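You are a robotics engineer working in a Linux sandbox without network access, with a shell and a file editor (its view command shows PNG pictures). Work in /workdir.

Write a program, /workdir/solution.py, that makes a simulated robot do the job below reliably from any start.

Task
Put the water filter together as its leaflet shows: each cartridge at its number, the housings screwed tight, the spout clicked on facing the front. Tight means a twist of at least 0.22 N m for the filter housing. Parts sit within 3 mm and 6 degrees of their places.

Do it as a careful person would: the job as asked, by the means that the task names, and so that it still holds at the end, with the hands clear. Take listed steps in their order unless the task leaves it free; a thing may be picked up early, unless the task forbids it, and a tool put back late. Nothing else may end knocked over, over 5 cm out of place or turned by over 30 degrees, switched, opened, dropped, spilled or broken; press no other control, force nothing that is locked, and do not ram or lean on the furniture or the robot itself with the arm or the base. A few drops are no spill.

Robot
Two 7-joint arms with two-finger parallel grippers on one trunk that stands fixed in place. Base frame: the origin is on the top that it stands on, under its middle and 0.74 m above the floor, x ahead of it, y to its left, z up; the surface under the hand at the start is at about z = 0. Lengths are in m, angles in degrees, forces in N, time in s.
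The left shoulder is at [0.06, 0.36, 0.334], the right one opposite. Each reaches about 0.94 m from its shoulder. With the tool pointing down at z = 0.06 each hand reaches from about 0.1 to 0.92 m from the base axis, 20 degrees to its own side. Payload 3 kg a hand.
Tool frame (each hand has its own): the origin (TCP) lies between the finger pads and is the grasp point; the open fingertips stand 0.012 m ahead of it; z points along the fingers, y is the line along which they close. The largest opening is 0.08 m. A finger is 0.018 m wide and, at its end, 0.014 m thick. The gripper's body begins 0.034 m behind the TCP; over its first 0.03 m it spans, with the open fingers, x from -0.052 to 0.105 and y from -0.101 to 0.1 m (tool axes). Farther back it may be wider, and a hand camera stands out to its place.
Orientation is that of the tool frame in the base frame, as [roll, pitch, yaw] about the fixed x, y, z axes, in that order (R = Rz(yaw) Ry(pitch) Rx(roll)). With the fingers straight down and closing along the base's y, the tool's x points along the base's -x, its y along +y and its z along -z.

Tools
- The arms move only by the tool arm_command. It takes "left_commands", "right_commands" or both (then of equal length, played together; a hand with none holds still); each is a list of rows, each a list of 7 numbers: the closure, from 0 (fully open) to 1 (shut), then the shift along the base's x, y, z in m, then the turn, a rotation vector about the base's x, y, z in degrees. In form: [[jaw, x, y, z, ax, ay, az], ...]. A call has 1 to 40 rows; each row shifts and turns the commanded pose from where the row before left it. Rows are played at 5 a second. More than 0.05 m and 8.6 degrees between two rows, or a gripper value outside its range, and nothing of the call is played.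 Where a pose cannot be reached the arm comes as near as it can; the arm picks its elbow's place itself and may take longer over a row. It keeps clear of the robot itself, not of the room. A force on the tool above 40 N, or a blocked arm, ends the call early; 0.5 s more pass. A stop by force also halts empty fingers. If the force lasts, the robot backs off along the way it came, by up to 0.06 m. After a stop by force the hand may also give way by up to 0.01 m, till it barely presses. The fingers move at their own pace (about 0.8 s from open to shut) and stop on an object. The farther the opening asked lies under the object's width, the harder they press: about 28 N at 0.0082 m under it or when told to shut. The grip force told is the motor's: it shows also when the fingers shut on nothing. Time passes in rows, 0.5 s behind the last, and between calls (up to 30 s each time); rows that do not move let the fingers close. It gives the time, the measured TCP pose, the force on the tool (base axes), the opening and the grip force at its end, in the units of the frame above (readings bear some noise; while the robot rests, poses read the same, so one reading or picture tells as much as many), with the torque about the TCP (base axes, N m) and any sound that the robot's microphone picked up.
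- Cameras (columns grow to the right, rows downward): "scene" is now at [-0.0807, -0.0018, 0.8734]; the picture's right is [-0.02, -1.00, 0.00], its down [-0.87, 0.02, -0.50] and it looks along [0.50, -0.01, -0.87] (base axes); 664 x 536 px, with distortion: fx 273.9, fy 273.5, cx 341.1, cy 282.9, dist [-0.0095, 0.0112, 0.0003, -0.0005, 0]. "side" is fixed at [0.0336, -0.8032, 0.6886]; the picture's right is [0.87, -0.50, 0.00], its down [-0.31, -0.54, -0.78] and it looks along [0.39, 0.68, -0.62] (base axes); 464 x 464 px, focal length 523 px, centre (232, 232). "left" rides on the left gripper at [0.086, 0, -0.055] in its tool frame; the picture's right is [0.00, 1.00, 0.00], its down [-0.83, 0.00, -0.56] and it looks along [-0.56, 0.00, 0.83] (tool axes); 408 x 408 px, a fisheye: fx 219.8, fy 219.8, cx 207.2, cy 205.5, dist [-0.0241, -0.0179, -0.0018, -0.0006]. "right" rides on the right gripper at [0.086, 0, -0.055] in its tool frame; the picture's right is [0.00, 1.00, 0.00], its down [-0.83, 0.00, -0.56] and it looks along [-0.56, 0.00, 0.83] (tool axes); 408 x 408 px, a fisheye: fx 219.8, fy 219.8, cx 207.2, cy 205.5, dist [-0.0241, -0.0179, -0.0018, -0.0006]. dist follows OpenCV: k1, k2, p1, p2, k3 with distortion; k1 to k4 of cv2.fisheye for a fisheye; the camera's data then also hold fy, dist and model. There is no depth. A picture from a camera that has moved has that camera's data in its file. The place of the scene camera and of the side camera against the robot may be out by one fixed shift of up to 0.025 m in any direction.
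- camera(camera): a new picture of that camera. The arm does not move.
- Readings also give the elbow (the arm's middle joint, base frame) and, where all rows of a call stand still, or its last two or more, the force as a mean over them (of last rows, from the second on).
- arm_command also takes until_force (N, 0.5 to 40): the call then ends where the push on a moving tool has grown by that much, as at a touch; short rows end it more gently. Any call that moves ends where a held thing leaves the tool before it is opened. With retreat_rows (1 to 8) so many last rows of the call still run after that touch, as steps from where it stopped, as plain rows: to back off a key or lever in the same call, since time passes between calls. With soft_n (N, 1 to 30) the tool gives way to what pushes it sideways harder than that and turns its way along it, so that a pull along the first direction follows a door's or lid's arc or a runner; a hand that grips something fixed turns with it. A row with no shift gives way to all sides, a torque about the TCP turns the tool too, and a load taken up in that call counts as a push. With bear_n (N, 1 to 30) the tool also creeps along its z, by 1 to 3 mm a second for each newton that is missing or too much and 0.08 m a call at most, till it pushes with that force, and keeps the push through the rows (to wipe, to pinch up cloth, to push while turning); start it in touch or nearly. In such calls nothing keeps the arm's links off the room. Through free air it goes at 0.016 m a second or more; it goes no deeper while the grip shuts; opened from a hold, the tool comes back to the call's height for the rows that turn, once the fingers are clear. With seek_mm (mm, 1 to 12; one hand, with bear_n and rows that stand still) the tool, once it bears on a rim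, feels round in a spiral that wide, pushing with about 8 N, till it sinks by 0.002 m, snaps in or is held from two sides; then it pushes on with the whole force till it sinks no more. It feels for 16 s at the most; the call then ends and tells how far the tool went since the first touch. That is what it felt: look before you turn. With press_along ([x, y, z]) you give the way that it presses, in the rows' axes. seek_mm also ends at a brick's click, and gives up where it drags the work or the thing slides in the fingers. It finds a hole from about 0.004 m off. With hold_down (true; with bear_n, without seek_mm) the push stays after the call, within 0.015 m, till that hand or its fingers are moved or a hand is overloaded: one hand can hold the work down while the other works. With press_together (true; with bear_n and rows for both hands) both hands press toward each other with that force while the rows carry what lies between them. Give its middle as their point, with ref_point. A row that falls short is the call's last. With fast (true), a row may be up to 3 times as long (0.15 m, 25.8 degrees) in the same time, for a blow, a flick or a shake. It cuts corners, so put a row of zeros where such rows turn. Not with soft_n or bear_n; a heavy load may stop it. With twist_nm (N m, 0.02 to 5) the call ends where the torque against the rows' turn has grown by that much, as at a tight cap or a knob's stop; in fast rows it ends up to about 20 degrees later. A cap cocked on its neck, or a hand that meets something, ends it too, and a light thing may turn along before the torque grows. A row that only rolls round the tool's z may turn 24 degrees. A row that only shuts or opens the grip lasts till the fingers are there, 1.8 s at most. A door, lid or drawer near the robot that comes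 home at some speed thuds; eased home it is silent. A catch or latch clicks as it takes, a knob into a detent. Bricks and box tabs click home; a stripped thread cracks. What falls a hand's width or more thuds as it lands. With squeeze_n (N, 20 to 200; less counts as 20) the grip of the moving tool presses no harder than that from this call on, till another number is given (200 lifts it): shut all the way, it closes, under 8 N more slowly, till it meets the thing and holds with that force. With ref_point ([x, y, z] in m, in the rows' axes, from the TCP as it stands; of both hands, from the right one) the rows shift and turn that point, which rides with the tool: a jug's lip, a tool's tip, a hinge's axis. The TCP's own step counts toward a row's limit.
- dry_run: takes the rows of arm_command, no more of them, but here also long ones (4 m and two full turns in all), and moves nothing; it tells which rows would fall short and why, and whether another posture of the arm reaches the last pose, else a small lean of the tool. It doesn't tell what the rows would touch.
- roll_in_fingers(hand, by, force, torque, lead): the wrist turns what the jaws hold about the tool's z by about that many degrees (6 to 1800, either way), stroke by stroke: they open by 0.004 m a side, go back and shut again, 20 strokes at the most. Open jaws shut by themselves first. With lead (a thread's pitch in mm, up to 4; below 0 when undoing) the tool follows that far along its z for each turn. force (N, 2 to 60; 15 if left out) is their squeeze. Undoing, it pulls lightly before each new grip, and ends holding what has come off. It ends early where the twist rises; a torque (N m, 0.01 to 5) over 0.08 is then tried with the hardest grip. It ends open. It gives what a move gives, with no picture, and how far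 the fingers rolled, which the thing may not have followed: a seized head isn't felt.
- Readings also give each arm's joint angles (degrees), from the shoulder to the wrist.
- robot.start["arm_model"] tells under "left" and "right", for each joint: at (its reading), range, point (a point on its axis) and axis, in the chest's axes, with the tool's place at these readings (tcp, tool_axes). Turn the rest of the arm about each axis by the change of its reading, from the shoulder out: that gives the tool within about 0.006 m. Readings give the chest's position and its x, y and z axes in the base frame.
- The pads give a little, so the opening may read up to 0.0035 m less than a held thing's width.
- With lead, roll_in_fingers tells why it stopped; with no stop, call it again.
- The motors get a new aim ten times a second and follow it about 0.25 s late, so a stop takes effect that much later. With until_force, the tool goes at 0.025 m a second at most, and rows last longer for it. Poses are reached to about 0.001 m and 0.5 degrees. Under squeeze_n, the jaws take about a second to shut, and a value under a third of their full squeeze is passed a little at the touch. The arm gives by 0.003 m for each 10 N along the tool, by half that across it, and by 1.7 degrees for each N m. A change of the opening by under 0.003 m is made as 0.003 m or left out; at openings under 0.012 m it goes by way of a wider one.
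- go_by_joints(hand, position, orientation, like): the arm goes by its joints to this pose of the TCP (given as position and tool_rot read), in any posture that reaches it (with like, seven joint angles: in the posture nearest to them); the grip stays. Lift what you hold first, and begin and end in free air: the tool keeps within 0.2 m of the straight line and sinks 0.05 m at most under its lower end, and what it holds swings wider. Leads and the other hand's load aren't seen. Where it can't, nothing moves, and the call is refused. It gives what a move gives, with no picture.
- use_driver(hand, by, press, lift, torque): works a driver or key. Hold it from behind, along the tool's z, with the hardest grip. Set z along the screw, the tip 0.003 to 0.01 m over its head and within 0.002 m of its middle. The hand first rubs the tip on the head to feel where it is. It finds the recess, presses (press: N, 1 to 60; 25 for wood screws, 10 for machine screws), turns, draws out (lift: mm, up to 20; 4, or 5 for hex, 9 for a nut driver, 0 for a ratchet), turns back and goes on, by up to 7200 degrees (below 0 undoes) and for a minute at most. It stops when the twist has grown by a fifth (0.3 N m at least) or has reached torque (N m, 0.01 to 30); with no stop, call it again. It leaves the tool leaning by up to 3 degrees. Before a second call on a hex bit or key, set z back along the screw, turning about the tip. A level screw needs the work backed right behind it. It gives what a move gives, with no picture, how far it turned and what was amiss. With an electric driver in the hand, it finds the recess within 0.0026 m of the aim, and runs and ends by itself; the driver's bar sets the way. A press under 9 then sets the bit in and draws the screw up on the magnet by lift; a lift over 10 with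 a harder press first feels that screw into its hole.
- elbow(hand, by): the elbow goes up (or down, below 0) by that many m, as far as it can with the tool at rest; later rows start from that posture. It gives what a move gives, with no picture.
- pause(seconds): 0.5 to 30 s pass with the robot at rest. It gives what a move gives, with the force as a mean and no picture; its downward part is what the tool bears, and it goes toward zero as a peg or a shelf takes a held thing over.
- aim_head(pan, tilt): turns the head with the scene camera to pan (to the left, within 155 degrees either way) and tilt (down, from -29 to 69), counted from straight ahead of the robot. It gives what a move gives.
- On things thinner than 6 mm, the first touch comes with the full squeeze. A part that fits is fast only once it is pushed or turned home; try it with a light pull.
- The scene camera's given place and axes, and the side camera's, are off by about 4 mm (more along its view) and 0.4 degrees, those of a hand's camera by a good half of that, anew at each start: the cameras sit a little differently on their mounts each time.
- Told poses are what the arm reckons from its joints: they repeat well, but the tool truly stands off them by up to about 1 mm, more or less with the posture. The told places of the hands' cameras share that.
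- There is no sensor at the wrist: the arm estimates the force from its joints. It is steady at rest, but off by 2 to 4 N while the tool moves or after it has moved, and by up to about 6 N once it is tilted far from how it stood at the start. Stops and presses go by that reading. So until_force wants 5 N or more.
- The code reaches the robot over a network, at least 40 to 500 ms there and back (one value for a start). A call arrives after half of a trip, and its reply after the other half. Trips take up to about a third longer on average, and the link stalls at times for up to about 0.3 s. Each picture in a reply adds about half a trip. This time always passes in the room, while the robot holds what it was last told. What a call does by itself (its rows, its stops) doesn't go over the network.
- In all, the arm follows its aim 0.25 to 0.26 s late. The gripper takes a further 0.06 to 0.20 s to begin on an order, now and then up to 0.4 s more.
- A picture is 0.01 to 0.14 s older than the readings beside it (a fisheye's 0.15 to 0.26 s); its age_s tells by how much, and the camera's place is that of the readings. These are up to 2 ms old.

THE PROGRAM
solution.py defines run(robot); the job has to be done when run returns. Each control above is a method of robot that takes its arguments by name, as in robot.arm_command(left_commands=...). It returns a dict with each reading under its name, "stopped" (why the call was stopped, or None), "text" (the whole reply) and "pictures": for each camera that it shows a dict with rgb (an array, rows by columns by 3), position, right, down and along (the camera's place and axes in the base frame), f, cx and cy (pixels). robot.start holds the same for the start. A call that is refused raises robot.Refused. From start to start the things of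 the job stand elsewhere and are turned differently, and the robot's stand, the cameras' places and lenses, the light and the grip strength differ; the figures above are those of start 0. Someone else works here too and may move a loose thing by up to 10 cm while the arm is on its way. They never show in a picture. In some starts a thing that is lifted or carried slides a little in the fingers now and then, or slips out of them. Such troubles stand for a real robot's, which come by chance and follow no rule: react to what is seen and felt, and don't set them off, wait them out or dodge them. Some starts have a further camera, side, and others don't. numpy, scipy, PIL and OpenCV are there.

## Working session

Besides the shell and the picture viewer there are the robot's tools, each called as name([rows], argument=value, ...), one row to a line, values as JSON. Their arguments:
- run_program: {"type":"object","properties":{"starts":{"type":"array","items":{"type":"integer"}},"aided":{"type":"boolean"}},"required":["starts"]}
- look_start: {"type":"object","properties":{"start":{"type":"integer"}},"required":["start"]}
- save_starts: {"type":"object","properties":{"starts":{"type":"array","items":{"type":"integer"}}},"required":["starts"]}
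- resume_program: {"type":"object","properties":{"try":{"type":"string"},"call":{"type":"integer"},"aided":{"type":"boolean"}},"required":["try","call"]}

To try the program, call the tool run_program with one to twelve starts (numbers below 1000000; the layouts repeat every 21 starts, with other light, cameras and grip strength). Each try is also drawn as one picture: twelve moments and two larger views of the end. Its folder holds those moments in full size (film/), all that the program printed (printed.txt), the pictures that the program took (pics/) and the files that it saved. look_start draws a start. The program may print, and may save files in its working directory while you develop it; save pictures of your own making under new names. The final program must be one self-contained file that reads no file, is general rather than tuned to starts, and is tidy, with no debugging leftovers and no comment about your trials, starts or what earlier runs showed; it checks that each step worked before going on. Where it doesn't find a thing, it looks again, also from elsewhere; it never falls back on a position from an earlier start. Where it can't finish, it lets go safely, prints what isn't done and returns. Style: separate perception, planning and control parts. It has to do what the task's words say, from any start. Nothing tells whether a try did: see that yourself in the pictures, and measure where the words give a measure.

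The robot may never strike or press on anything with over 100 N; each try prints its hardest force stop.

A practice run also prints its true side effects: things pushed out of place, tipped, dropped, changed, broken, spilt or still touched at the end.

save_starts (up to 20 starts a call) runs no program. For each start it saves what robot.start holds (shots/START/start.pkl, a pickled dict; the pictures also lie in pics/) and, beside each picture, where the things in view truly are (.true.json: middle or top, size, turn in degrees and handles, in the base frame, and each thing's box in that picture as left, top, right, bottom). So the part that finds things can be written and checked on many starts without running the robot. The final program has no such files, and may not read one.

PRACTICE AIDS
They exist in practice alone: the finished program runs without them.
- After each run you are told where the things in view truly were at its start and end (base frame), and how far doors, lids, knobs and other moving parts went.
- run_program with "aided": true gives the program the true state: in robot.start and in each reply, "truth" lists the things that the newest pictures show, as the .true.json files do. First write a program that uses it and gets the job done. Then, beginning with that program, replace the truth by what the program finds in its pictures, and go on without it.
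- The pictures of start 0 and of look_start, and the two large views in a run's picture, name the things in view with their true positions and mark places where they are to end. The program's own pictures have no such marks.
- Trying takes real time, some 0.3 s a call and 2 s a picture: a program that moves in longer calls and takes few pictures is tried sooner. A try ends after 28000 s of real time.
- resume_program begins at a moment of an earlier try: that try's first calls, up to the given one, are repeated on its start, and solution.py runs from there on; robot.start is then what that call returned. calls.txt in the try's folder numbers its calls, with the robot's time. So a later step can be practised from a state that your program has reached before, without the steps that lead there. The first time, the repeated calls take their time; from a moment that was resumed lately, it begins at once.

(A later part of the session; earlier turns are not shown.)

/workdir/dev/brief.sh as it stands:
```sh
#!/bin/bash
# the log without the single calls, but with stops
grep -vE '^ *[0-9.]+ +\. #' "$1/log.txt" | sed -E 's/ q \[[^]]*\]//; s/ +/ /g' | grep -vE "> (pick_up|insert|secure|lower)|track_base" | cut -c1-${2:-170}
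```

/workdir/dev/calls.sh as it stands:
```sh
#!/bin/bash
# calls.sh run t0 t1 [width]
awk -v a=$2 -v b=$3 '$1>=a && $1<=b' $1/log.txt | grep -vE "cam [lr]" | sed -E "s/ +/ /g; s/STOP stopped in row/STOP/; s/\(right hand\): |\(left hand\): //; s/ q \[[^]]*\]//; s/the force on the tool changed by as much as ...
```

View /workdir/runs/041_start4/film.png

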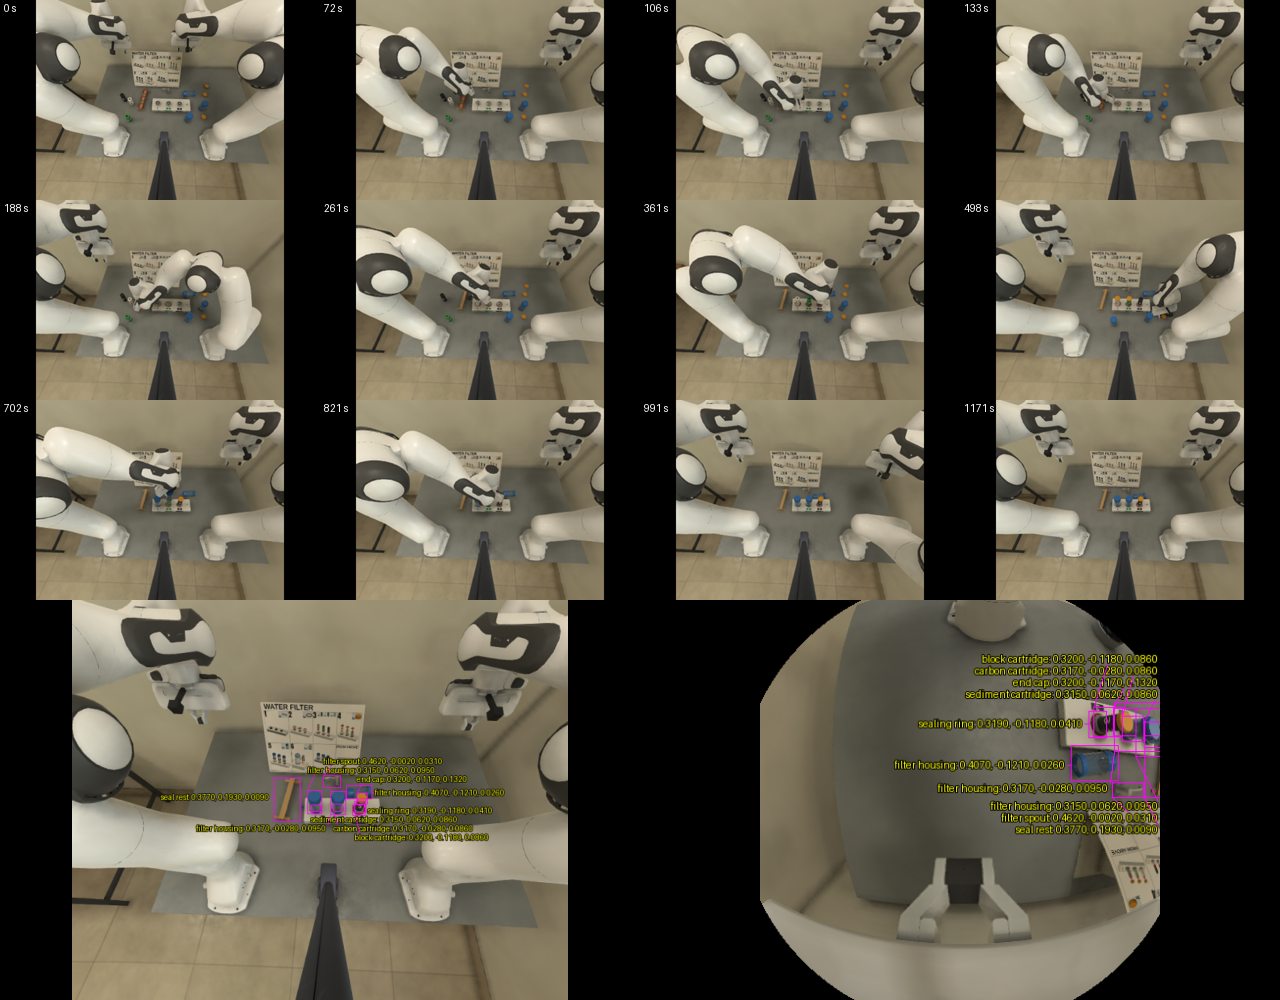

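```bash
cd /workdir && for f in runs/*/log.txt; do grep -H -E "STOP.*held thing left|has left the fingers" $f | sed -E "s/ +/ /g; s/runs.//; s/.log.txt//; s/STOP.*held thing.*//; s/ F \[.*//" | cut -c1-150; done; echo; grep -l "" runs/*/log.txt | wc -l; grep -E "STOP" runs/041_start13/log.txt | grep -v "changed by as much" | sed -E "s/ +/ /g" | cut -c1-260; grep -i -E "[0-9]+ N" runs/041_start13/calls.txt | head; tail -5 runs/041_start13/printed.txt
```

```text
024_start0: 971.0 . #606 arm r 11 x [ 44.4 -54.1 150. 0. 0. 0. ] -> [ 397.2 -269.2 187.7] [180. -24.9 130.3]
024_start1: 140.7 . #81 go_ l -> [370.1 162. 184.6] [179. -0.7 78.5]
024_start1: 348.2 . #220 go_ l -> [408. 278.8 244.8] [177.7 -14.3 152.1]
026_start1: 595.0 . #380 arm r 10 x [ 0. -0. 150. 0. 0. 0.] -> [ 314.5 -122.2 240.7] [-179.8 0. -104.9]
026_start4: 82.3 . #37 arm l 10 x [ -0. -0. 150. 0. 0. 0.] -> [432.4 168.4 181.2] [179.9 0.1 135. ]
026_start5: 785.0 . #489 go_ r -> [ 521.6 -420.4 372.4] [ 179.9 -30. -160. ]
026_start6: 213.2 . #139 go_ l -> [407.7 250. 241.7] [179.8 -0.4 139.6]
037_start8: 764.3 . #451 arm r 14 x [ 105.9 -106.3 150. 0. 0. 0. ] -> [ 303.2 -375.9 88.3] [179.7 -44.8 135.1]
041_start1: 92.8 . #41 arm l 8 x [ 0.3 0.8 -90.1 -0.5 -1.4 0. ] -> [332.3 192.3 92.5] [-179.8 -1.2 -150. ]
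041_start13: 85.4 . #36 arm l 10 x [ -0. -0. 150. 0. 0. 0.] -> [406. 234.7 77.4] [-179.7 0.4 135.1]
041_start4: 842.2 . #537 arm r 12 x [ 19.4 107.2 150. 0. 0. 0. ] -> [457.3 -67.7 178.3] [168.7 -34.5 -80.1]
041_start6: 359.2 . #243 arm l 10 x [ 38.8 -10.4 150. 0. 0. 0. ] -> [366.2 387.1 143.9] [-180. -15. 164.9]

63
 85.4 . #36 arm l 10 x [ -0. -0. 150. 0. 0. 0.] -> [406. 234.7 77.4] [-179.7 0.4 135.1] F [0.8 0.9 0.3] Mz -0.09 gap 0.0 24.2 STOP stopped in row 4 (left hand): the held thing left the tool; the commanded pose is now the measured one 
 276.3 . #173 arm r 5 x [ 0. 0. -10. 0. 0. 0.] {'until_force': 5} -> [298.3 -68. 67.5] [-175.2 -1.7 -91. ] F [2.1 0.3 0.7] Mz 0.09 gap 9.7 0.0 STOP stopped in row 5 (right hand): the force on the tool passed its limit at 75 N (the readings are from after the 
 529.8 . #349 arm l 5 x [0. 0. 0. 0. 0. 0.] {'bear_n': 12, 'seek_mm': 4, 'press_along': [0, 0, -1]} -> [272.1 23.1 143.3] [179.9 14.7 0.2] F [-1.1 0.3 2.5] Mz 0.06 gap 38.7 30.6 STOP stopped in row 5 (left hand): it sank and bears again, or is held from two si
1097.6 . #651 arm r 5 x [0. 0. 0. 0. 0. 0.] {'bear_n': 12, 'seek_mm': 4, 'press_along': [0, 0, -1]} -> [ 272.6 -132.7 82.6] [179.8 -41.3 150.4] F [ 1.6 -0.6 2.5] Mz -0.17 gap 21.3 30.9 STOP stopped in row 5 (right hand): it sank and bears again, or is held fro
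```

```bash
cd /workdir && cat dev/an_tight.py; cat src/c_robot.py | sed -n 1,125p
```

```text
import sys; a=sys.argv[1:]; sys.argv=sys.argv[:1]
exec(open('/workdir/dev/rec.py').read())
for run in a:
    R=Run(run); out=[]
    for l in R.looks:
        if l['stack'] and l['stack'][-1].startswith('screw'):
            i=l['index']; p=l['tool'][:2,3]; h=l['hand']; turned=[]; last=None
            near=lambda j:[x for x in (R.record[j][2].get('truth') or [] if not isinstance(R.record[j][2],str) else []) if 'housing' in x['name'] and length(np.array(x['centre'][:2])-p)<0.01 and x['centre'][2]>0.08]
            y0=near(i)[0]['yaw'] if near(i) else None; seq=[]; grip=0
            for j in range(i+1,len(R.record)):
                n,k,r=R.record[j]
                if isinstance(r,str): continue
                if n=='arm_command' and 'twist_nm' in k:
                    grip=r[h+'_grip_force']
                    if near(j) and y0 is not None: seq.append('%d%s'%((y0-near(j)[0]['yaw']+180)%360-180,'S' if r['stopped'] else ''))
                if n=='go_by_joints': break
            fin=[near(j) for j in range(j,len(R.record)) if near(j)]
            out.append('grip %.0f %s final %s'%(grip,' '.join(seq[-3:]),fin and y0 is not None and (y0-fin[-1][0]['yaw']+180)%360-180))
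    print(run,' | '.join(out))
# ======================================================================================
# Model of the robot
# ======================================================================================

def row_of_balls(start, end, radius, count):
    return np.c_[np.linspace(start, end, count), np.full(count, radius)]


HAND_BALLS = np.vstack(
    [row_of_balls((x, -0.09, -0.045), (x, 0.09, -0.045), 0.012, 11) for x in (-0.011, 0.011)]
    + [row_of_balls((0, -0.076, -0.075), (0, 0.076, -0.075), 0.029, 7),
       row_of_balls((0, -0.06, -0.125), (0, 0.06, -0.125), 0.028, 2),
       row_of_balls((0.04, 0, -0.088), (0.075, 0, -0.075), 0.014, 3),
       row_of_balls((0.095, 0, -0.061), (0.095, 0, -0.061), 0.02, 1)]
    + [row_of_balls((-0.041, y, -0.054), (-0.041, y, -0.074), 0.013, 2) for y in (-0.008, 0.008)])
COARSE_HAND = np.vstack([row_of_balls((0, -0.076, -0.06), (0, 0.076, -0.06), 0.028, 5),
                         row_of_balls((0, -0.07, -0.105), (0, 0.07, -0.105), 0.03, 2),
                         [(-0.036, 0, -0.062, 0.022), (0.055, 0, -0.083, 0.018), (0.095, 0, -0.061, 0.02)]])
FINGER_BALLS = np.array([(x, y, z, 0.005) for x in (-0.0045, 0.0045)
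                         for y, z in ((0.005, 0.007), (0.0115, 0.007), (0.005, -0.002), (0.014, -0.003),
                                      (0.007, -0.011), (0.019, -0.012), (0.025, -0.021), (0.014, -0.022))])
PEDESTAL = np.vstack([ring_of(12) * 0.073, ring_of(12) * 0.06 + 0.14 * Z, grid((-0.15,), (-0.05, 0.05), 0.09)]
                     + [grid((x,), (-y, y), z) for x, y in ((0.008, 0.094), (-0.008, 0.095), (-0.15, 0.07))
                        for z in (0, 0.014)])
POST = [Drum(0.05, 0, 0.06), Block((-0.11, -0.028, 0.06), (0.075, 0.028, 0.115)),
        Rod((0, 0, 0.1), (-0.1, 0, 0.85), 0.018), Rod((-0.1, 0, 0.8), (-0.1, 0, 0.9), 0.09)]

STAND_BALLS = np.vstack([row_of_balls((0, 0, 0.02), (0, 0, 0.14), 0.075, 3), row_of_balls((-0.08, 0, 0.04), (-0.08, 0, 0.04), 0.09, 1)]
                        + [row_of_balls((0, y, 0.005), (-0.06, y, 0.005), 0.028, 3) for y in (-0.075, 0.075)])
POST_BALLS = np.vstack([row_of_balls((0, 0, 0.01), (0, 0, 0.05), 0.058, 2), row_of_balls((-0.1, 0, 0.1), (0.06, 0, 0.1), 0.035, 6),
                        row_of_balls((0, 0, 0.1), (-0.06, 0, 0.55), 0.025, 15)])


def finger_balls(gap):
    one = FINGER_BALLS + (0, gap / 2, 0, 0)
    return np.vstack([one, one * (1, -1, 1, 1)])


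class Arm:
    """Kinematics of one arm, and its body as a set of balls."""

    def __init__(self, hand, start):
        model = start["arm_model"][hand]
        chest = frame(start["chest position"], np.transpose(start["chest axes"]))
        self.axis = unit(np.array(model["axis"]) @ chest[:3, :3].T)
        self.point = carry(chest, np.array(model["point"]))
        self.at = np.array(model["at"])
        self.low, self.high = np.transpose(model["range"])
        self.tool = chest @ frame(model["tcp"], Rotation.from_matrix(np.transpose(model["tool_axes"])).as_matrix())
        self.roll_sense = np.sign(self.axis[6] @ self.tool[:3, 2])
        self.skew = np.cross(np.eye(3), self.axis[:, None])
        self.shoulder = self.point[1]
        self.pedestal = Hull(PEDESTAL + self.shoulder * (1, 1, 0))
        self.link_of_ball, self.balls = self._body()

    def _body(self):
        shoulder, elbow, wrist, side = self.point[1], self.point[3], self.point[4], self.axis
        upper = unit(self.point[2] - shoulder)
        fore = side[4] * np.sign(side[4] @ (wrist - elbow))
        tcp, along = self.tool[:3, 3], self.tool[:3, 2]
        body = [(0, shoulder - 0.075 * side[1], 0.056), (0, shoulder - 0.03 * side[1], 0.06),
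                (0, shoulder - 0.06 * Z - 0.04 * side[1], 0.058), (0, shoulder - 0.12 * Z, 0.06),
                (0, shoulder - 0.17 * Z, 0.06),
                (1, shoulder + 0.03 * side[1], 0.058), (1, shoulder + 0.075 * side[1], 0.056),
                (1, shoulder + 0.06 * upper + 0.04 * side[1], 0.058), (1, shoulder + 0.12 * upper, 0.058),
                (1, shoulder + 0.17 * upper, 0.058),
                (2, shoulder + 0.22 * upper, 0.06), (2, shoulder + 0.26 * upper, 0.055),
                (2, elbow + 0.02 * side[3], 0.055), (2, elbow + 0.06 * side[3], 0.053),
                (3, elbow - 0.02 * side[3], 0.055), (3, elbow - 0.06 * side[3], 0.053),
                (3, wrist - 0.33 * fore, 0.055), (3, wrist - 0.28 * fore, 0.057),
                (4, wrist - 0.22 * fore, 0.056), (4, wrist - 0.18 * fore + 0.04 * side[5], 0.046),
                (4, wrist - 0.125 * fore + 0.068 * side[5], 0.042), (4, wrist - 0.065 * fore + 0.078 * side[5], 0.044),
                (4, wrist + 0.03 * side[5], 0.052), (4, wrist + 0.08 * side[5], 0.05),
                (5, wrist - 0.008 * side[5], 0.052), (5, tcp - 0.245 * along, 0.047), (5, tcp - 0.2 * along, 0.047),
                (6, tcp - 0.165 * along, 0.046), (6, tcp - 0.135 * along, 0.046)]
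        return np.array([b[0] for b in body]), np.array([[*b[1], b[2]] for b in body])

    def links(self, joints):
        angle = np.radians(np.atleast_2d(joints) - self.at)[..., None, None]
        rotation = np.eye(3) + np.sin(angle) * self.skew + (1 - np.cos(angle)) * (self.skew @ self.skew)
        links = np.zeros(rotation.shape[:2] + (4, 4))
        links[..., :3, :3], links[..., 3, 3] = rotation, 1
        links[..., :3, 3] = self.point - (rotation @ self.point[..., None])[..., 0]
        for joint in range(1, 7):
            links[:, joint] = links[:, joint - 1] @ links[:, joint]
        return links

    def tool_poses(self, joints):
        return self.links(joints)[:, 6] @ self.tool

    def placed_balls(self, joints, tool_balls):
        """Middles (postures x balls x 3) and radii of the arm's balls, followed by those that ride on the tool."""
        links = self.links(joints)
        placed = [carry(links[:, link], self.balls[self.link_of_ball == link, :3]) for link in range(7)]
        placed.append(carry(links[:, 6] @ self.tool, tool_balls[:, :3]))
        return np.concatenate(placed, axis=1), np.r_[self.balls[:, 3], tool_balls[:, 3]]

    def solve(self, goals, joints, rounds=30, margin=5.0):
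        """Postures that reach the goals by the least joint motion from the given ones, and which of them do."""
        solutions = np.array(np.atleast_2d(joints), float)
        goals = np.broadcast_to(goals, (len(solutions), 4, 4))
        low, high = self.low + margin, self.high - margin
        open_cases, misses = np.arange(len(solutions)), np.zeros(len(solutions))
        for _ in range(rounds):
            joints = solutions[open_cases]
            links = self.links(joints)
            tool = links[:, 6] @ self.tool
            twist = rotation_vectors(goals[open_cases, :3, :3] @ tool[:, :3, :3].transpose(0, 2, 1))
            error = np.c_[goals[open_cases, :3, 3] - tool[:, :3, 3], 0.3 * twist]
            misses[open_cases] = size = np.linalg.norm(error, axis=1)
            axes = (links[..., :3, :3] @ self.axis[..., None])[..., 0]
            points = (links[..., :3, :3] @ self.point[..., None])[..., 0] + links[..., :3, 3]
            jacobian = np.concatenate([np.cross(axes, tool[:, None, :3, 3] - points), 0.3 * axes], -1)
            pull = (jacobian @ error[..., None])[..., 0]
            jacobian *= ~((joints <= low) & (pull < 0) | (joints >= high) & (pull > 0))[..., None]
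            normal = jacobian.transpose(0, 2, 1) @ jacobian + (1e-5 + 0.05 * size ** 2)[:, None, None] * np.eye(6)
            change = np.degrees(jacobian @ np.linalg.solve(normal, error[..., None]))[..., 0]
            change *= np.minimum(1, 25 / (np.abs(change).max(1, keepdims=True) + 1e-9))
            solutions[open_cases] = np.clip(joints + change, low, high)
            open_cases = open_cases[size > 3e-4]
            if not len(open_cases):
                break
        return solutions, misses < 1e-3
```

```bash
cd /workdir && dev/calls.sh runs/041_start13 255 300 220; OPENBLAS_NUM_THREADS=1 timeout 400 python3 dev/an_tight.py runs/041_start{3,4,6,9,11,12,13}
```

```text
 255.3 . #153 arm r 1 x [-0.3 -0.1 0.6 -0.1 0.2 0.] {until_force: 12} -> [296.5 235.6 30.7] [179.8 -0.1 -135.] F [0.6 0.2 0.5] Mz 0.07 gap 15.2 0.1 
 257.2 . #154 arm r 1 x [0] {squeeze_n: 20} -> [296.8 235.8 30.9] [179.8 0. -135.] F [1.1 1.1 0.3] Mz 0.04 gap 4.7 17.6 
 259.8 . #155 arm r 10 x [-0. -0. 150] -> [296.5 235.4 180.7] [179.8 -0.1 -135.] F [1.7 0.2 0.9] Mz -0.14 gap 4.8 18.3 
 259.8 = check_load in tool [0.5 23.5 10.8] [1.2 1.4] ring at [279.5 251.7 170.] lean 1.6 | err [-0.5 -0.3 0.] tt 0 (0.1s)
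 259.8 = next_place <right [293.3 -67.5 76.7] tilt 2 yaw 90 cost 202> True (0.1s)
 259.8 > insert ring 3 <right [293.3 -67.5 76.7] tilt 2 yaw 90 cost 202>
 261.9 . #157 go_ r -> [291.1 96.8 194.] [178.5 -2.6 -108.2] F [2.1 0.3 0.4] Mz -0.02 gap 4.8 18.3 
 263.8 . #158 go_ r -> [292.9 -68. 182.4] [178.8 -1.1 -90.7] F [0.3 -0.6 -0.6] Mz -0.04 gap 4.8 18.8 
 263.8 = check_load in tool [-0.2 23.5 10.5] [1.1 0.6] ring at [269.2 -67.7 172.4] lean 0.6 | err [-0.8 0.3 -0.6] tt 2 (0.1s)
 263.8 = track_base base at [271.1 6.8 30.] lean 0.0 yaw -0.4 | err [1.1 -0.2 0.] tt 0 yaw 0.0 (0.1s)
 266.3 . #161 arm r 8 x [1.3 -0.2 -89.7 0. -0.6 0.] -> [294.9 -67.7 93.] [179.2 -1.1 -90.7] F [1.6 -0.8 -0.2] Mz 0.09 gap 4.8 18.1 
 266.3 = check_load in tool [0.5 23.5 10.8] [1.7 1.4] ring at [271.3 -68.1 82.6] lean 0.9 | err [0.3 -0.1 -0.4] tt 1 (0.1s)
 266.3 = track_base base at [271.3 6. 30.] lean 0.0 yaw -0.4 | err [1.3 -1. -0.] tt 0 yaw 0.0 (0.0s)
 268.0 . #163 arm r 4 x [-0.4 -0.6 -19.8 -0.6 0.6 0.] -> [294.8 -68.7 72.7] [178.8 -1.7 -90.3] F [2.3 0.2 0.5] Mz -0.06 gap 4.8 18.9 
 268.8 . #164 arm r 1 x [-0.2 0.3 0.4 -0. 0.2 -0.3] {until_force: 12} -> [294.4 -68.7 73.9] [178.3 -1.8 -90.7] F [2.1 -1.7 0.4] Mz -0.12 gap 4.8 18.1 
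 269.6 . #165 arm r 1 x [0.1 0.3 -0.6 0. -0.2 0.] {until_force: 12} -> [294.6 -67.7 72.8] [178.8 -1.7 -90.7] F [2.7 -0.2 0.8] Mz 0.02 gap 4.8 17.9 
 270.4 . #166 arm r 1 x [-0. -0.5 0.3 -0. 0.2 0.] {until_force: 12} -> [294.7 -68.5 72.7] [178.8 -1.7 -90.8] F [1.8 -0.4 0.6] Mz 0.03 gap 4.8 18.7 
 271.1 . #167 arm r 1 x [-0.1 0.1 0.4 -0. 0.2 0.1] {until_force: 12} -> [294.7 -68.6 73.8] [178.3 -1.8 -90.7] F [0.1 0.3 0.3] Mz 0.07 gap 4.8 17.7 
 271.9 . #168 arm r 1 x [-0.1 0.2 -0.5 0. -0.2 0.] {until_force: 12} -> [294.4 -68. 72.8] [178.8 -1.7 -90.7] F [1. -0.4 -0.6] Mz 0.13 gap 4.8 18.2 
 272.7 . #169 arm r 1 x [0.1 -0.3 0.3 -0. 0.2 0.] {until_force: 12} -> [294.4 -68.1 72.9] [178.8 -1.7 -90.7] F [1.3 -0.4 -0.5] Mz 0.12 gap 4.8 18.5 
 273.7 . #170 arm r 1 x [0] -> [294.5 -68.1 72.9] [178.3 -1.8 -90.7] F [2.2 0.2 -1.5] Mz 0.06 gap 9.7 0.1 
 274.8 . #172 arm r 2 x [3.9 0.1 0. 0.2 -6.5 0.] -> [298.1 -67.9 73.4] [-175.1 -1.7 -91.] F [1.9 -0.5 0.6] Mz 0.03 gap 9.7 0.1 
 276.3 . #173 arm r 5 x [0. 0. -10] {until_force: 5} -> [298.3 -68. 67.5] [-175.2 -1.7 -91.] F [2.1 0.3 0.7] Mz 0.09 gap 9.7 0.0 STOP 5 the force on the tool passed its limit at 75 N (the readings are from after the 
 277.5 . #174 arm r 3 x [-3.9 -0.1 5.4 0.1 6. 0.1] -> [294.4 -68.4 73.] [178.7 -1.9 -90.7] F [1.6 -0.3 0.2] Mz -0.21 gap 9.7 0.0 
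 279.1 . #176 arm r 4 x [2.1 2.9 89. 0] -> [296.1 -65.6 162.7] [178.9 -1.7 -90.7] F [2.8 -0.3 0.1] Mz -0.12 gap 9.7 0.1 
 279.1 > secure ring 3
 279.1 = track_base base at [271.4 6.4 30.] lean 0.0 yaw -0.5 | err [1.4 -0.6 -0.] tt 0 yaw 0.0 (0.0s)
 279.1 = inspect off [0.2 0. 7.7] ring at [271. -68.3 48.2] lean 17.5 | err [-0. -0.3 -0.8] tt 16 (0.2s)
 279.1 > smooth ring 3
 281.5 . #178 go_ r -> [270.8 -68.9 160.] [-179.8 0. -136.8] F [1.9 1.1 1.4] Mz 0.02 gap 9.7 0.0 
 282.8 . #180 arm r 1 x [0] -> [270.6 -68.9 160.] [-179.8 -0.1 -136.6] F [1.6 1. 1.1] Mz 0.02 gap 35.7 0.0 
 284.8 . #181 arm r 7 x [0.2 0.5 -80. 0.2 0.1 -0.1] -> [271.2 -67.6 79.7] [179.9 0.1 -136.6] F [1.7 -0.9 1.6] Mz 0.05 gap 35.7 0.1 
 285.6 . #182 arm r 1 x [-0.3 -0.6 0.2 -0.1 0. -0.1] {until_force: 12} -> [270.1 -67.9 79.9] [179.8 0.1 -137.1] F [3. 0.1 1.3] Mz 0.01 gap 35.7 0.2 
 286.4 . #183 arm r 1 x [0.5 -0.4 0.1 -0.2 -0.1 0.3] {until_force: 12} -> [271.5 -68.6 80.8] [-179.7 -0.1 -136.6] F [1.9 -0.6 0.4] Mz -0.11 gap 35.7 0.2 
 287.1 . #184 arm r 1 x [-0.6 0.2 -0.6 0.2 0.1 -0.1] {until_force: 12} -> [270.4 -69.2 79.6] [179.8 0.1 -136.6] F [1.5 -0.5 0.6] Mz -0.02 gap 35.7 0.1 
 287.9 . #185 arm r 1 x [0.3 0.7 0.3 -0.2 -0.1 -0.1] {until_force: 12} -> [270.2 -67.6 79.8] [179.8 0.1 -136.6] F [1.1 0. 0.9] Mz -0.12 gap 35.7 0.0 
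 290.0 . #186 arm r 7 x [0. 0. -13. 0] {until_force: 6} -> [270.6 -67.2 70.] [179.8 0.1 -136.6] F [2.3 0.3 1.4] Mz -0.03 gap 35.7 0.1 STOP 7 force
 290.8 . #187 arm r 1 x [0. 0. -1. 0] -> [270.8 -68. 70.1] [179.8 0.1 -136.6] F [2.2 0. 1.2] Mz -0.01 gap 35.7 0.0 
 291.8 . #188 arm r 1 x [0] -> [270.8 -68.1 69.] [179.8 0.1 -136.6] F [2.8 -0.4 1.2] Mz 0.0 gap 45.6 0.1 
 293.0 . #189 arm r 3 x [0. 0. -6. -0. 0. -12.1] {until_force: 14} -> [270.8 -68.3 64.3] [179.8 0. -149.] F [2.8 -0.2 2.6] Mz 0.09 gap 45.6 0.7 
 294.6 . #190 arm r 5 x [0. 0. -6. 0. -0.1 24.3] {until_force: 14} -> [270.6 -68.1 57.6] [180. -0.2 -124.7] F [2.1 -0.7 1.2] Mz -0.02 gap 45.6 0.1 
 296.1 . #191 arm r 5 x [0.2 0.3 104.4 0] -> [270.1 -68. 161.6] [179.8 0. -124.8] F [2.3 0.1 1.2] Mz -0.09 gap 45.6 0.1 
 296.1 = track_base base at [270.3 5.5 30.] lean 0.0 yaw -0.4 | err [0.3 -1.5 -0.] tt 0 yaw 0.0 (0.1s)
 296.1 = inspect off [-0.3 0.1 -0.7] ring at [269.4 -69.2 39.8] lean 2.2 | err [0.4 -1.2 -1.2] tt 0 (0.2s)
 296.1 > complete cartridge 1
 296.1 = next_pick <left [285.3 326.4 81.6] tilt 28 yaw -15 cost 269> (1.9s)
 296.1 > pick_up <left [285.3 326.4 81.6] tilt 28 yaw -15 cost 269>
 299.6 . #193 arm l 1 x [0] -> [460.2 419.9 360.5] [-179.7 -22. 179.9] F [0.6 -0.8 0.8] Mz -0.15 gap 51.5 0.1 
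runs/041_start3 grip 42 -17 -143 -9 final 7.0 | grip 42 -18 -143 -11 final -11.0 | grip 42 -147 -13 53S final 55.0
runs/041_start4 grip 43 -18 -144 -10 final 7.0 | grip 43 -18 -143 -10 final 9.0
runs/041_start6 grip 43 -19 -146 -12 final 6.0 | grip 43 -18 -145 -11 final 6.0 | grip 43 -18 -143 -10 final 8.0
runs/041_start9 grip 26 -18 -144 -10 final 5.0 | grip 26 -19 -145 -10 final 7.0 | grip 26 -17 -143 -10 final 6.0
runs/041_start11 grip 31 -18 -144 -10 final 6.0 | grip 31 -17 -143 -10 final 6.0 | grip 31 -18 -144 -10 final 7.0
runs/041_start12 grip 44 -18 -144 -9 final 4.0 | grip 44 -17 -143 -9 final 7.0 | grip 43 -18 -144 -10 final 9.0
runs/041_start13 grip 31 -18 -144 -10 final 6.0 | grip 31 -18 -144 -11 final 8.0 | grip 32 -18 -144 -10 final 7.0
```

```bash
cd /workdir && grep -H -E "passed its limit" runs/037*/log.txt runs/041*/log.txt | sed -E "s/ +/ /g; s/runs.//; s/.log.txt//; s/STOP.*passed its limit//; s/ -> .*(gap [0-9.]+) [0-9.]+/ \1/; s/\(the read.*//" | cut -c1-150; dev/calls.sh runs/041_start3 0 2000 175 | awk '/> screw housing 2/{p=1} /> complete spout/{p=0} p' | grep -E "twist_nm|3 x|screw|gauge|insert|> |seek" | tail -64
```

```text
037_start2:1279.0 . #700 arm l 12 x [ 0. 0. -23. 0. 0. 0.] {'until_force': 7} gap 0.0  at 40 N 
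037_start2:1308.0 . #718 arm r 12 x [ 0. 0. -23. 0. 0. 0.] {'until_force': 7} gap 1.8  at 72 N 
037_start2:1317.9 . #724 arm r 12 x [ 0. 0. -23. 0. 0. 0.] {'until_force': 7} gap 0.0  at 48 N 
037_start7:1024.0 . #595 arm l 1 x [0. 0. 0. 0. 0. 0.] gap 58.9  at 78 N 
041_start1: 258.0 . #130 arm r 5 x [ 0. 0. -3.5 0. 0.2 -22.2] {'until_force': 14} gap 45.1  at 44 N 
041_start1: 772.8 . #471 arm l 2 x [ 0. 0. -6. 0. -0. 8.1] {'until_force': 14} gap 45.6  at 44 N 
041_start1: 872.4 . #539 arm l 1 x [ 0. 0. -3.8 -0. -0. -4.4] {'until_force': 14} gap 45.6  at 47 N 
041_start1: 926.2 . #575 arm l 1 x [ 0. 0. -3.7 0. 0. 2.4] {'until_force': 14} gap 45.6  at 48 N 
041_start13: 276.3 . #173 arm r 5 x [ 0. 0. -10. 0. 0. 0.] {'until_force': 5} gap 9.7  at 75 N 
041_start3: 238.8 . #137 arm r 1 x [ 0. 0. -1. 0. 0. 0.] gap 35.9  at 45 N 
041_start3: 946.0 . #495 arm r 1 x [0. 0. 0. 0. 0. 0.] gap 62.4  at 45 N 
1055.2 . #543 go_ r -> [269.8 -67.1 227.] [179.9 -0.1 30.2] F [-1.1 -1. 0.] Mz 0.14 gap 70.1 0.1 
1056.5 . #545 arm r 1 x [0] -> [269.9 -67.2 226.8] [-180. -0.1 30.1] F [-1.2 -1. -0.1] Mz 0.13 gap 63.0 0.1 
1058.2 . #546 arm r 5 x [-0.6 -0.2 -54.8 -0.1 0.1 -0.1] -> [268.9 -67.2 171.8] [180. -0.1 30.] F [-0.5 0.2 1.4] Mz 0.1 gap 63.0 0.1 
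1060.8 . #548 arm r 7 x [0. -0.4 -34.8 -0. 0.1 0.] {until_force: 9} -> [269.3 -68.2 136.6] [180. 0. 30.] F [-0.4 0.3 2.2] Mz 0.18 gap 63.0 0.1 
1061.7 . #549 arm r 1 x [-0.3 0.5 0.3 0] {until_force: 12} -> [269.2 -67.3 136.8] [179.9 -0.1 30.] F [-0.3 -0.3 1.4] Mz 0.18 gap 63.0 0.0 
1063.7 . #550 arm r 1 x [0] {squeeze_n: 40} -> [269.6 -67.2 136.8] [-179.9 0.1 29.9] F [-0.1 -1.3 0.7] Mz 0.1 gap 51.4 41.8 
1072.4 . #551 arm r 40 x [0. 0. -1.9 -0.6 0.2 -234.] {twist_nm: 0.45} -> [268.6 -68.1 134.2] [-179.9 0.1 155.6] F [3.4 0.7 -2.] Mz 0.12 gap 51.4 42.1 
1074.0 . #552 arm r 1 x [0] -> [268.6 -68.2 134.2] [-179.9 0.1 155.5] F [0.5 0.6 0.3] Mz 0.08 gap 63.4 0.0 
1077.1 . #553 arm r 12 x [0. 0. 2.8 -0.2 0.5 234.5] -> [268.6 -67.3 139.3] [179.7 -0.1 30.7] F [-0.8 0.2 1.] Mz 0.0 gap 63.4 0.1 
1078.0 . #554 arm r 1 x [0.2 -0.2 -1.8 0.2 0.2 -0.6] {until_force: 12} -> [269.3 -67.2 137.8] [179.7 -0.1 29.8] F [-0.7 -0.8 1.3] Mz 0.03 gap 63.4 0.1 
1078.9 . #555 arm r 1 x [-0.3 -0.3 -0.6 0.2 0.2 0.2] {until_force: 12} -> [268.7 -67.9 137.3] [-179.6 0.2 29.8] F [0.2 -0.8 1.1] Mz -0.01 gap 63.4 0.1 
1080.8 . #556 arm r 1 x [0] {squeeze_n: 40} -> [268.5 -67.5 137.4] [-179.6 0.1 29.9] F [-0.5 2.7 0.6] Mz 0.0 gap 50.8 42.1 
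1091.5 . #557 arm r 40 x [0. 0. -1.9 -1.2 1.2 -234.] {twist_nm: 0.45} -> [267.7 -67.7 135.4] [-179.8 -0.2 155.8] F [-2.6 2.7 0.2] Mz 0.13 gap 50.8 41.7 
1093.1 . #558 arm r 1 x [0] -> [267.7 -67.6 135.3] [-179.8 -0.2 155.7] F [0.3 -0.7 1.4] Mz 0.12 gap 62.8 0.1 
1096.3 . #559 arm r 12 x [0. 0. 1.7 1.1 0.4 234.1] -> [269. -68.1 138.4] [179.6 0.1 30.3] F [-1. -0.9 -0.5] Mz 0.01 gap 62.8 0.0 
1097.2 . #560 arm r 1 x [-0.1 0.4 -1.1 0.3 0.1 -0.2] {until_force: 12} -> [268.7 -67.8 137.2] [179.6 0.2 30.1] F [-0.7 -0.3 0.8] Mz -0.01 gap 62.8 0.0 
1098.9 . #561 arm r 1 x [0] {squeeze_n: 40} -> [268.7 -67.1 137.5] [-180. 0. 30.1] F [-1.6 -1.2 0.4] Mz -0.01 gap 51.7 42.1 
1110.0 . #562 arm r 40 x [0. 0. -1.9 -0. 0. -234.] {twist_nm: 0.45} -> [267.6 -67.4 135.4] [-179.9 -0.2 155.9] F [-6.8 0.9 1.6] Mz 0.06 gap 51.7 41.8 
1111.5 . #563 arm r 1 x [0] -> [267.5 -67.4 135.4] [-180. -0.1 155.8] F [0.3 0.2 1.3] Mz 0.07 gap 62.6 0.0 
1114.7 . #564 arm r 12 x [0. 0. 1.6 0.4 -0.2 234.3] -> [268.6 -67.2 138.3] [179.8 0.1 30.6] F [-1.1 0.4 1.1] Mz 0.08 gap 62.6 0.0 
1115.6 . #565 arm r 1 x [0.2 -0.3 -1. 0.2 0. -0.5] {until_force: 12} -> [268.7 -68.2 137.3] [179.8 0.1 29.7] F [-0.4 0.9 1.1] Mz 0.05 gap 62.6 0.0 
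1117.2 . #566 arm r 1 x [0] {squeeze_n: 40} -> [268.6 -67.7 137.4] [179.8 0.1 29.7] F [-1.5 1. 1.1] Mz 0.06 gap 51.0 41.9 
1126.0 . #567 arm r 40 x [0. 0. -1.9 0. -0.9 -234.] {twist_nm: 0.45} -> [267.9 -67.7 135.3] [179.8 -0.1 155.8] F [-3.9 -0.4 0.5] Mz 0.12 gap 50.8 42.0 
1127.5 . #568 arm r 1 x [0] -> [267.9 -67.6 135.3] [179.8 0. 155.6] F [-0.2 -0.5 0.5] Mz 0.09 gap 63.0 0.0 
1130.6 . #569 arm r 12 x [0. 0. 1.7 -0.3 -0.7 234.1] -> [268.5 -68.6 138.9] [-179.1 -0.3 30.1] F [0.3 0.8 1.4] Mz 0.08 gap 63.0 0.1 
1131.6 . #570 arm r 1 x [0.3 0.8 -1.5 -0.7 -0.2 -0.1] {until_force: 12} -> [269.1 -66.8 137.5] [-180. 0.2 29.7] F [-0.7 -0.7 0.5] Mz 0.16 gap 63.0 0.1 
1132.5 . #571 arm r 1 x [-0.2 -0.6 -0.4 0.1 -0.1 0.2] {until_force: 12} -> [269. -67.5 136.6] [-180. 0.2 29.7] F [-0.4 0. 0.8] Mz 0.08 gap 63.0 0.0 
1134.3 . #572 arm r 1 x [0] {squeeze_n: 40} -> [269. -67.3 136.7] [-180. 0.2 30.2] F [-1.6 -0.3 1.2] Mz 0.1 gap 51.4 41.9 
1140.1 . #573 arm r 23 x [0. 0. -1.1 -0.4 -0.2 -133.] {twist_nm: 0.45} -> [267.9 -68.7 135.5] [-180. -0.2 -102.9] F [-4.3 -3.2 0.5] Mz 0.24 gap 51.4 41.6 
1141.4 . #574 arm r 3 x [0. 0. 0. -0. -0. -2.] -> [267.8 -68.7 135.5] [180. -0.2 -104.8] F [-2. -3. 0.2] Mz 0.12 gap 51.4 41.7 
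1142.7 . #575 arm r 3 x [0. 0. 0. -0. -0. -2.] -> [267.8 -68.7 135.5] [-180. -0.2 -106.8] F [-2.3 -4.2 0.5] Mz 0.17 gap 51.4 42.1 
1144.0 . #576 arm r 3 x [0. 0. 0. -0. -0. -2.] -> [267.8 -68.7 135.5] [-180. -0.2 -108.8] F [-2.9 -3.5 1.1] Mz 0.11 gap 51.4 41.8 
1145.4 . #577 arm r 3 x [0. 0. 0. -0. -0. -2.] -> [267.7 -68.6 135.5] [180. -0.2 -110.9] F [-3.1 -2.9 1.5] Mz 0.17 gap 51.4 41.9 
1146.7 . #578 arm r 3 x [0. 0. 0. -0. -0. -2.] -> [267.7 -68.6 135.4] [-180. -0.2 -112.9] F [-2.6 -2.8 0.4] Mz 0.08 gap 51.4 42.3 
1148.0 . #579 arm r 3 x [0. 0. 0. -0. -0. -2.] -> [267.7 -68.6 135.4] [180. -0.3 -115.] F [-1.8 -2.6 2.3] Mz 0.13 gap 51.4 41.8 
1149.4 . #580 arm r 3 x [0. 0. 0. -0. -0. -2.] -> [267.6 -68.6 135.4] [-180. -0.3 -117.1] F [-3.4 -2.5 1.5] Mz 0.17 gap 51.4 41.8 
1150.7 . #581 arm r 3 x [0. 0. 0. -0. -0. -2.] -> [267.6 -68.6 135.4] [-180. -0.3 -119.1] F [-3.5 -2.8 1.9] Mz 0.19 gap 51.4 42.1 
1152.0 . #582 arm r 3 x [0. 0. 0. -0. -0. -2.] -> [267.6 -68.6 135.3] [180. -0.3 -121.] F [-4.1 -3.6 1.7] Mz 0.17 gap 51.4 42.5 
1153.3 . #583 arm r 3 x [0. 0. 0. -0. -0. -2.] -> [267.5 -68.5 135.3] [179.9 -0.3 -123.1] F [-2.7 -2.9 1.8] Mz 0.13 gap 51.4 41.7 
1154.7 . #584 arm r 3 x [0. 0. 0. -0. -0. -2.] -> [267.5 -68.5 135.3] [179.9 -0.3 -124.9] F [-2.4 -4.1 1.6] Mz 0.12 gap 51.4 41.5 
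1156.0 . #585 arm r 3 x [0. 0. 0. -0. -0. -2.] -> [267.5 -68.5 135.3] [179.9 -0.3 -126.9] F [-3.7 -2.9 1.5] Mz 0.1 gap 51.4 42.6 
1157.3 . #586 arm r 3 x [0. 0. 0. -0. -0. -2.] -> [267.5 -68.5 135.3] [179.9 -0.4 -128.7] F [-8. -2.1 0.7] Mz 0.18 gap 51.4 41.5 
1158.7 . #587 arm r 3 x [0. 0. 0. -0. -0. -2.] -> [267.5 -68.4 135.2] [179.9 -0.4 -131.] F [-7.2 -3. 1.1] Mz 0.04 gap 51.4 42.2 
1160.0 . #588 arm r 3 x [0. 0. 0. -0. -0. -2.] -> [267.4 -68.4 135.2] [179.9 -0.4 -132.8] F [-5.9 -2.4 1.1] Mz 0.01 gap 51.4 41.3 
1161.3 . #589 arm r 3 x [0. 0. 0. -0. -0. -2.] -> [267.4 -68.4 135.2] [179.9 -0.5 -135.] F [-4.8 -2.2 1.6] Mz 0.08 gap 51.4 41.9 
1162.6 . #590 arm r 3 x [0. 0. 0. -0. -0. -2.] -> [267.4 -68.4 135.2] [179.9 -0.5 -136.9] F [-5.5 -1.9 1.3] Mz 0.0 gap 51.4 41.4 
1164.0 . #591 arm r 3 x [0. 0. 0. -0. -0. -2.] -> [267.4 -68.3 135.2] [179.9 -0.5 -138.8] F [-4.2 -1.6 1.4] Mz 0.02 gap 51.4 42.2 
1165.3 . #592 arm r 3 x [0. 0. 0. -0. -0. -2.] -> [267.4 -68.3 135.2] [179.9 -0.5 -140.9] F [-5.1 -1.4 1.3] Mz -0.01 gap 51.4 41.7 
1166.6 . #593 arm r 3 x [0. 0. 0. -0. -0. -2.] -> [267.4 -68.3 135.] [179.9 -0.6 -142.8] F [-6. -2.1 0.8] Mz -0.01 gap 51.4 41.5 
1168.2 . #594 arm r 1 x [0] -> [267.4 -68.3 135.] [-180. -0.6 -142.8] F [-0.7 -0.6 0.7] Mz 0.0 gap 62.6 0.0 
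1170.7 . #595 arm r 9 x [0. 0. 2. 1.4 1.1 172.5] -> [269. -67.6 138.3] [179.8 0.6 30.1] F [0. -0.7 0.7] Mz 0.09 gap 62.6 0.2 
1171.6 . #596 arm r 1 x [-0.1 0. -1. 0.4 -0.3 -0.1] {until_force: 12} -> [269.2 -67.7 137.4] [-179.7 0.4 29.7] F [-0.6 -1. 1.2] Mz 0.12 gap 62.6 0.1 
1173.5 . #597 arm r 1 x [0] {squeeze_n: 40} -> [269. -67.6 137.4] [-179.8 0.4 29.7] F [-0.5 -0.6 1.2] Mz 0.13 gap 50.6 42.0 
1175.4 . #598 arm r 40 x [0. 0. -1.9 -1.8 -0.1 -234.] {twist_nm: 0.45} -> [269.1 -67.8 137.2] [-179.8 0.4 3.] F [-0.7 1. 2.] Mz -0.22 gap 50.6 41.5 STOP 6 the torque grew by t
1176.7 . #599 arm r 3 x [0. 0. 0. -0. 0. -2.] -> [269.1 -67.8 137.2] [-179.8 0.4 3.1] F [0.5 0.2 1.9] Mz 0.57 gap 50.6 41.3 
1178.0 . #600 arm r 3 x [0. 0. 0. -0. 0. -2.] -> [269.1 -67.9 137.2] [-179.8 0.4 1.4] F [-0.1 -0.8 2.7] Mz 0.91 gap 50.6 42.3 
1179.1 . #601 arm r 1 x [0] -> [269.1 -67.9 137.1] [-179.8 0.4 0.3] F [-0.5 0.7 0.7] Mz 0.07 gap 62.8 0.1 
1182.5 . #602 arm r 13 x [-0.2 0.3 24.9 -0.1 -0.4 29.7] {until_force: 10} -> [269.1 -68. 162.4] [-179.7 0.2 29.7] F [0.2 -0.2 -0.5] Mz 0.07 gap 62.8 0.1 
1184.5 . #603 go_ r -> [269. -67.2 208.3] [-180. -0.2 -15.1] F [-0.1 0.6 0.5] Mz 0.06 gap 62.8 0.0 
1186.3 . #605 arm r 1 x [0] -> [269. -67.3 208.7] [180. -0.2 -14.9] F [-0.5 1. 0.9] Mz 0.09 gap 0.0 32.6 
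1188.2 . #606 arm r 6 x [-0.1 -0.3 -29.7 0.1 0.2 -0.1] {until_force: 9} -> [269.3 -67.7 179.2] [180. -0.2 -14.9] F [-0.8 -0.9 1.6] Mz 0.06 gap 0.0 32.4 
1191.5 . #607 arm r 13 x [0. 0. -25. 0] {until_force: 7} -> [269.6 -67.2 159.5] [179.9 0.3 -14.9] F [-0.3 -0.6 3.3] Mz 0.04 gap 0.0 32.1 STOP 13 force
1192.8 . #608 arm r 3 x [0.4 0. 70] -> [269.5 -67.8 229.8] [-179.9 0.2 -15.] F [-0.8 0. -0.5] Mz 0.07 gap 0.0 32.6 
1192.8 = gauge 0.5 (0.2s)
```

```bash
cd /workdir && dev/calls.sh runs/041_start3 925 975 170 | cut -c1-190; dev/brief.sh runs/041_start3 150 | awk '$1>500 && $1<640'
```

```text
 930.9 . #484 arm r 23 x [0. 0. -1.1 0.3 -0.4 -132.3] {twist_nm: 0.45} -> [269.3 22.3 136.4] [179.8 -0.1 -72.3] F [0.3 1.2 -0.8] Mz 0.19 gap 51.4 41.7 
 932.2 . #485 arm r 3 x [0. 0. 0. -0. -0. -2.] -> [269.3 22.3 136.4] [179.8 -0.1 -74.1] F [-0.6 0.3 -1.4] Mz 0.14 gap 51.4 41.4 
 933.6 . #486 arm r 3 x [0. 0. 0. -0. -0. -2.] -> [269.3 22.3 136.4] [179.8 -0.1 -76.4] F [-0.4 0.9 -2.1] Mz 0.07 gap 51.4 41.8 
 934.9 . #487 arm r 3 x [0. 0. 0. -0. -0. -2.] -> [269.2 22.3 136.4] [179.8 -0.1 -78.] F [-0.5 0.6 -2.3] Mz 0.05 gap 51.4 42.1 
 936.2 . #488 arm r 3 x [0. 0. 0. -0. -0. -2.] -> [269.2 22.3 136.4] [179.8 -0.1 -80.] F [-0.3 1.6 -1.1] Mz 0.12 gap 51.4 41.7 
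 937.5 . #489 arm r 3 x [0. 0. 0. -0. -0. -2.] -> [269.2 22.2 136.4] [179.8 -0.3 -82.4] F [-0.5 -1.4 -2.4] Mz 0.03 gap 51.4 41.5 
 938.9 . #490 arm r 3 x [0. 0. 0. -0. -0. -2.] -> [269.2 22.2 136.3] [179.8 -0.3 -84.3] F [-0.6 0.9 -2.1] Mz 0.09 gap 51.4 41.4 
 940.2 . #491 arm r 3 x [0. 0. 0. -0. -0. -2.] -> [269.2 22.2 136.3] [179.8 -0.3 -86.] F [0.6 0.2 -3.2] Mz 0.13 gap 51.4 41.9 
 941.5 . #492 arm r 3 x [0. 0. 0. -0. -0. -2.] -> [269.2 22.2 136.3] [179.8 -0.3 -87.5] F [-4.1 -2.3 1.3] Mz 0.56 gap 51.4 41.0 
 942.8 . #493 arm r 3 x [0. 0. 0. -0. -0. -2.] -> [269.3 22.2 136.3] [179.9 -0.1 -89.2] F [-1.3 0.8 -4.5] Mz 0.4 gap 51.4 41.9 
 944.2 . #494 arm r 3 x [0. 0. 0. -0. -0. -2.] -> [269.3 22.2 136.3] [179.9 -0.5 -90.8] F [-0.5 -1.7 0.8] Mz 1.09 gap 51.4 41.0 
 946.0 . #495 arm r 1 x [0] -> [266.3 21.8 136.4] [-179.8 -0.3 -90.8] F [-7.9 -1.2 1.3] Mz 0.02 gap 62.4 0.1 STOP 1 the force on the tool passed its limit at 45 N (the re
 947.6 . #496 arm r 19 x [2.9 0.7 25.6 -0.2 0.5 150.8] {until_force: 10} -> [265.4 19.9 136.4] [179.7 -0.3 -71.7] F [-8.4 1.1 -0.2] Mz 0.02 gap 62.2 0.0 STOP 4 force
 952.3 . #497 arm r 16 x [0] -> [267. 20.1 135.7] [179.7 -0.4 -71.8] F [0.9 -0.2 0.6] Mz 0.04 gap 63.0 0.1 
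 956.4 . #498 arm r 17 x [2.2 2.4 26.3 0.4 0.5 131.8] {until_force: 10} -> [268.6 22.3 161.4] [-179.9 0.1 60.3] F [-0.7 0.3 -1.1] Mz 0.06 gap 63.0 0.1 
 959.2 . #499 go_ r -> [269. 22.5 209.] [-179.8 -0.1 -14.9] F [0. -0.5 -1.] Mz 0.08 gap 63.0 0.0 
 961.0 . #501 arm r 1 x [0] -> [269. 22.5 208.9] [-179.8 0. -14.8] F [-0.2 -0.6 -0.9] Mz 0.08 gap 0.0 30.4 
 962.9 . #502 arm r 6 x [0.2 -0. -29.9 -0.2 0.1 -0.2] {until_force: 9} -> [269.1 22.6 178.9] [179.8 -0.1 -15.2] F [-0.8 0.7 1.7] Mz 0.14 gap 0.0 29.8 
 966.1 . #503 arm r 13 x [0. 0. -25. 0] {until_force: 7} -> [269. 23. 159.7] [179.8 -0.1 -15.2] F [-1.7 0.2 2.1] Mz 0.19 gap 0.0 29.7 STOP 13 force
 968.2 . #504 arm r 3 x [-0.1 0.3 70] -> [269.5 22.7 229.2] [179.8 -0.1 -15.2] F [-0.7 0.9 -0.6] Mz 0.08 gap 0.0 29.8 
 968.2 = gauge 0.7 (0.2s)
 968.2 > complete housing 3
 968.2 = next_pick <right [418.2 -250.1 28.7] tilt -24 yaw 34 cost 364> (4.8s)
 968.2 > pick_up <right [418.2 -250.1 28.7] tilt -24 yaw 34 cost 364>
 974.5 . #505 arm r 1 x [0] -> [269.5 22.7 229.1] [179.8 -0.1 -15.2] F [-0.8 0.9 -0.5] Mz 0.08 gap 69.9 0.0 
 522.9 = gauge 0.6 (0.1s)
 522.9 > complete cap 3
 522.9 cap 3: no cap is within reach
 522.9 > recover 
 522.9 > survey 
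 561.7 = find_parts 
 561.7 = next_pick <right [ 48.2 -217.5 17.2] tilt 48 yaw 60 cost 533> (15.3s)
 589.7 = track cap at [ 44.7 -222.3 7. ] lean 0.0 | err [ 0.7 0.7 -0. ] true tilt 0 (0.1s)
 594.0 = track cap at [ 44.1 -223. 7. ] lean 0.0 | err [ 0.1 0. -0. ] true tilt 0 (0.1s)
 603.2 = check_load in tool [-5.3 0.2 12.5] [40.7 0. ] cap at [127.8 -79.3 155. ] lean 2.6 | err [-0.2 -0.3 -2. ] true tilt 0 (0.1s)
 603.2 = next_place <right [274.9 -65.2 144.6] tilt 45 yaw 31 cost 81> True (0.1s)
 604.9 = check_load in tool [-4.3 0.4 13.3] [40.3 -0. ] cap at [269.7 -68.7 177.5] lean 0.7 | err [-0.3 -0.7 -1.5] true tilt 3 (0.1s)
 606.8 = check_load in tool [-5.8 0.3 13.7] [39.9 -0.1] cap at [269.4 -67.3 158.6] lean 0.3 | err [-0.6 0.7 -3.4] true tilt 3 (0.1s)
```

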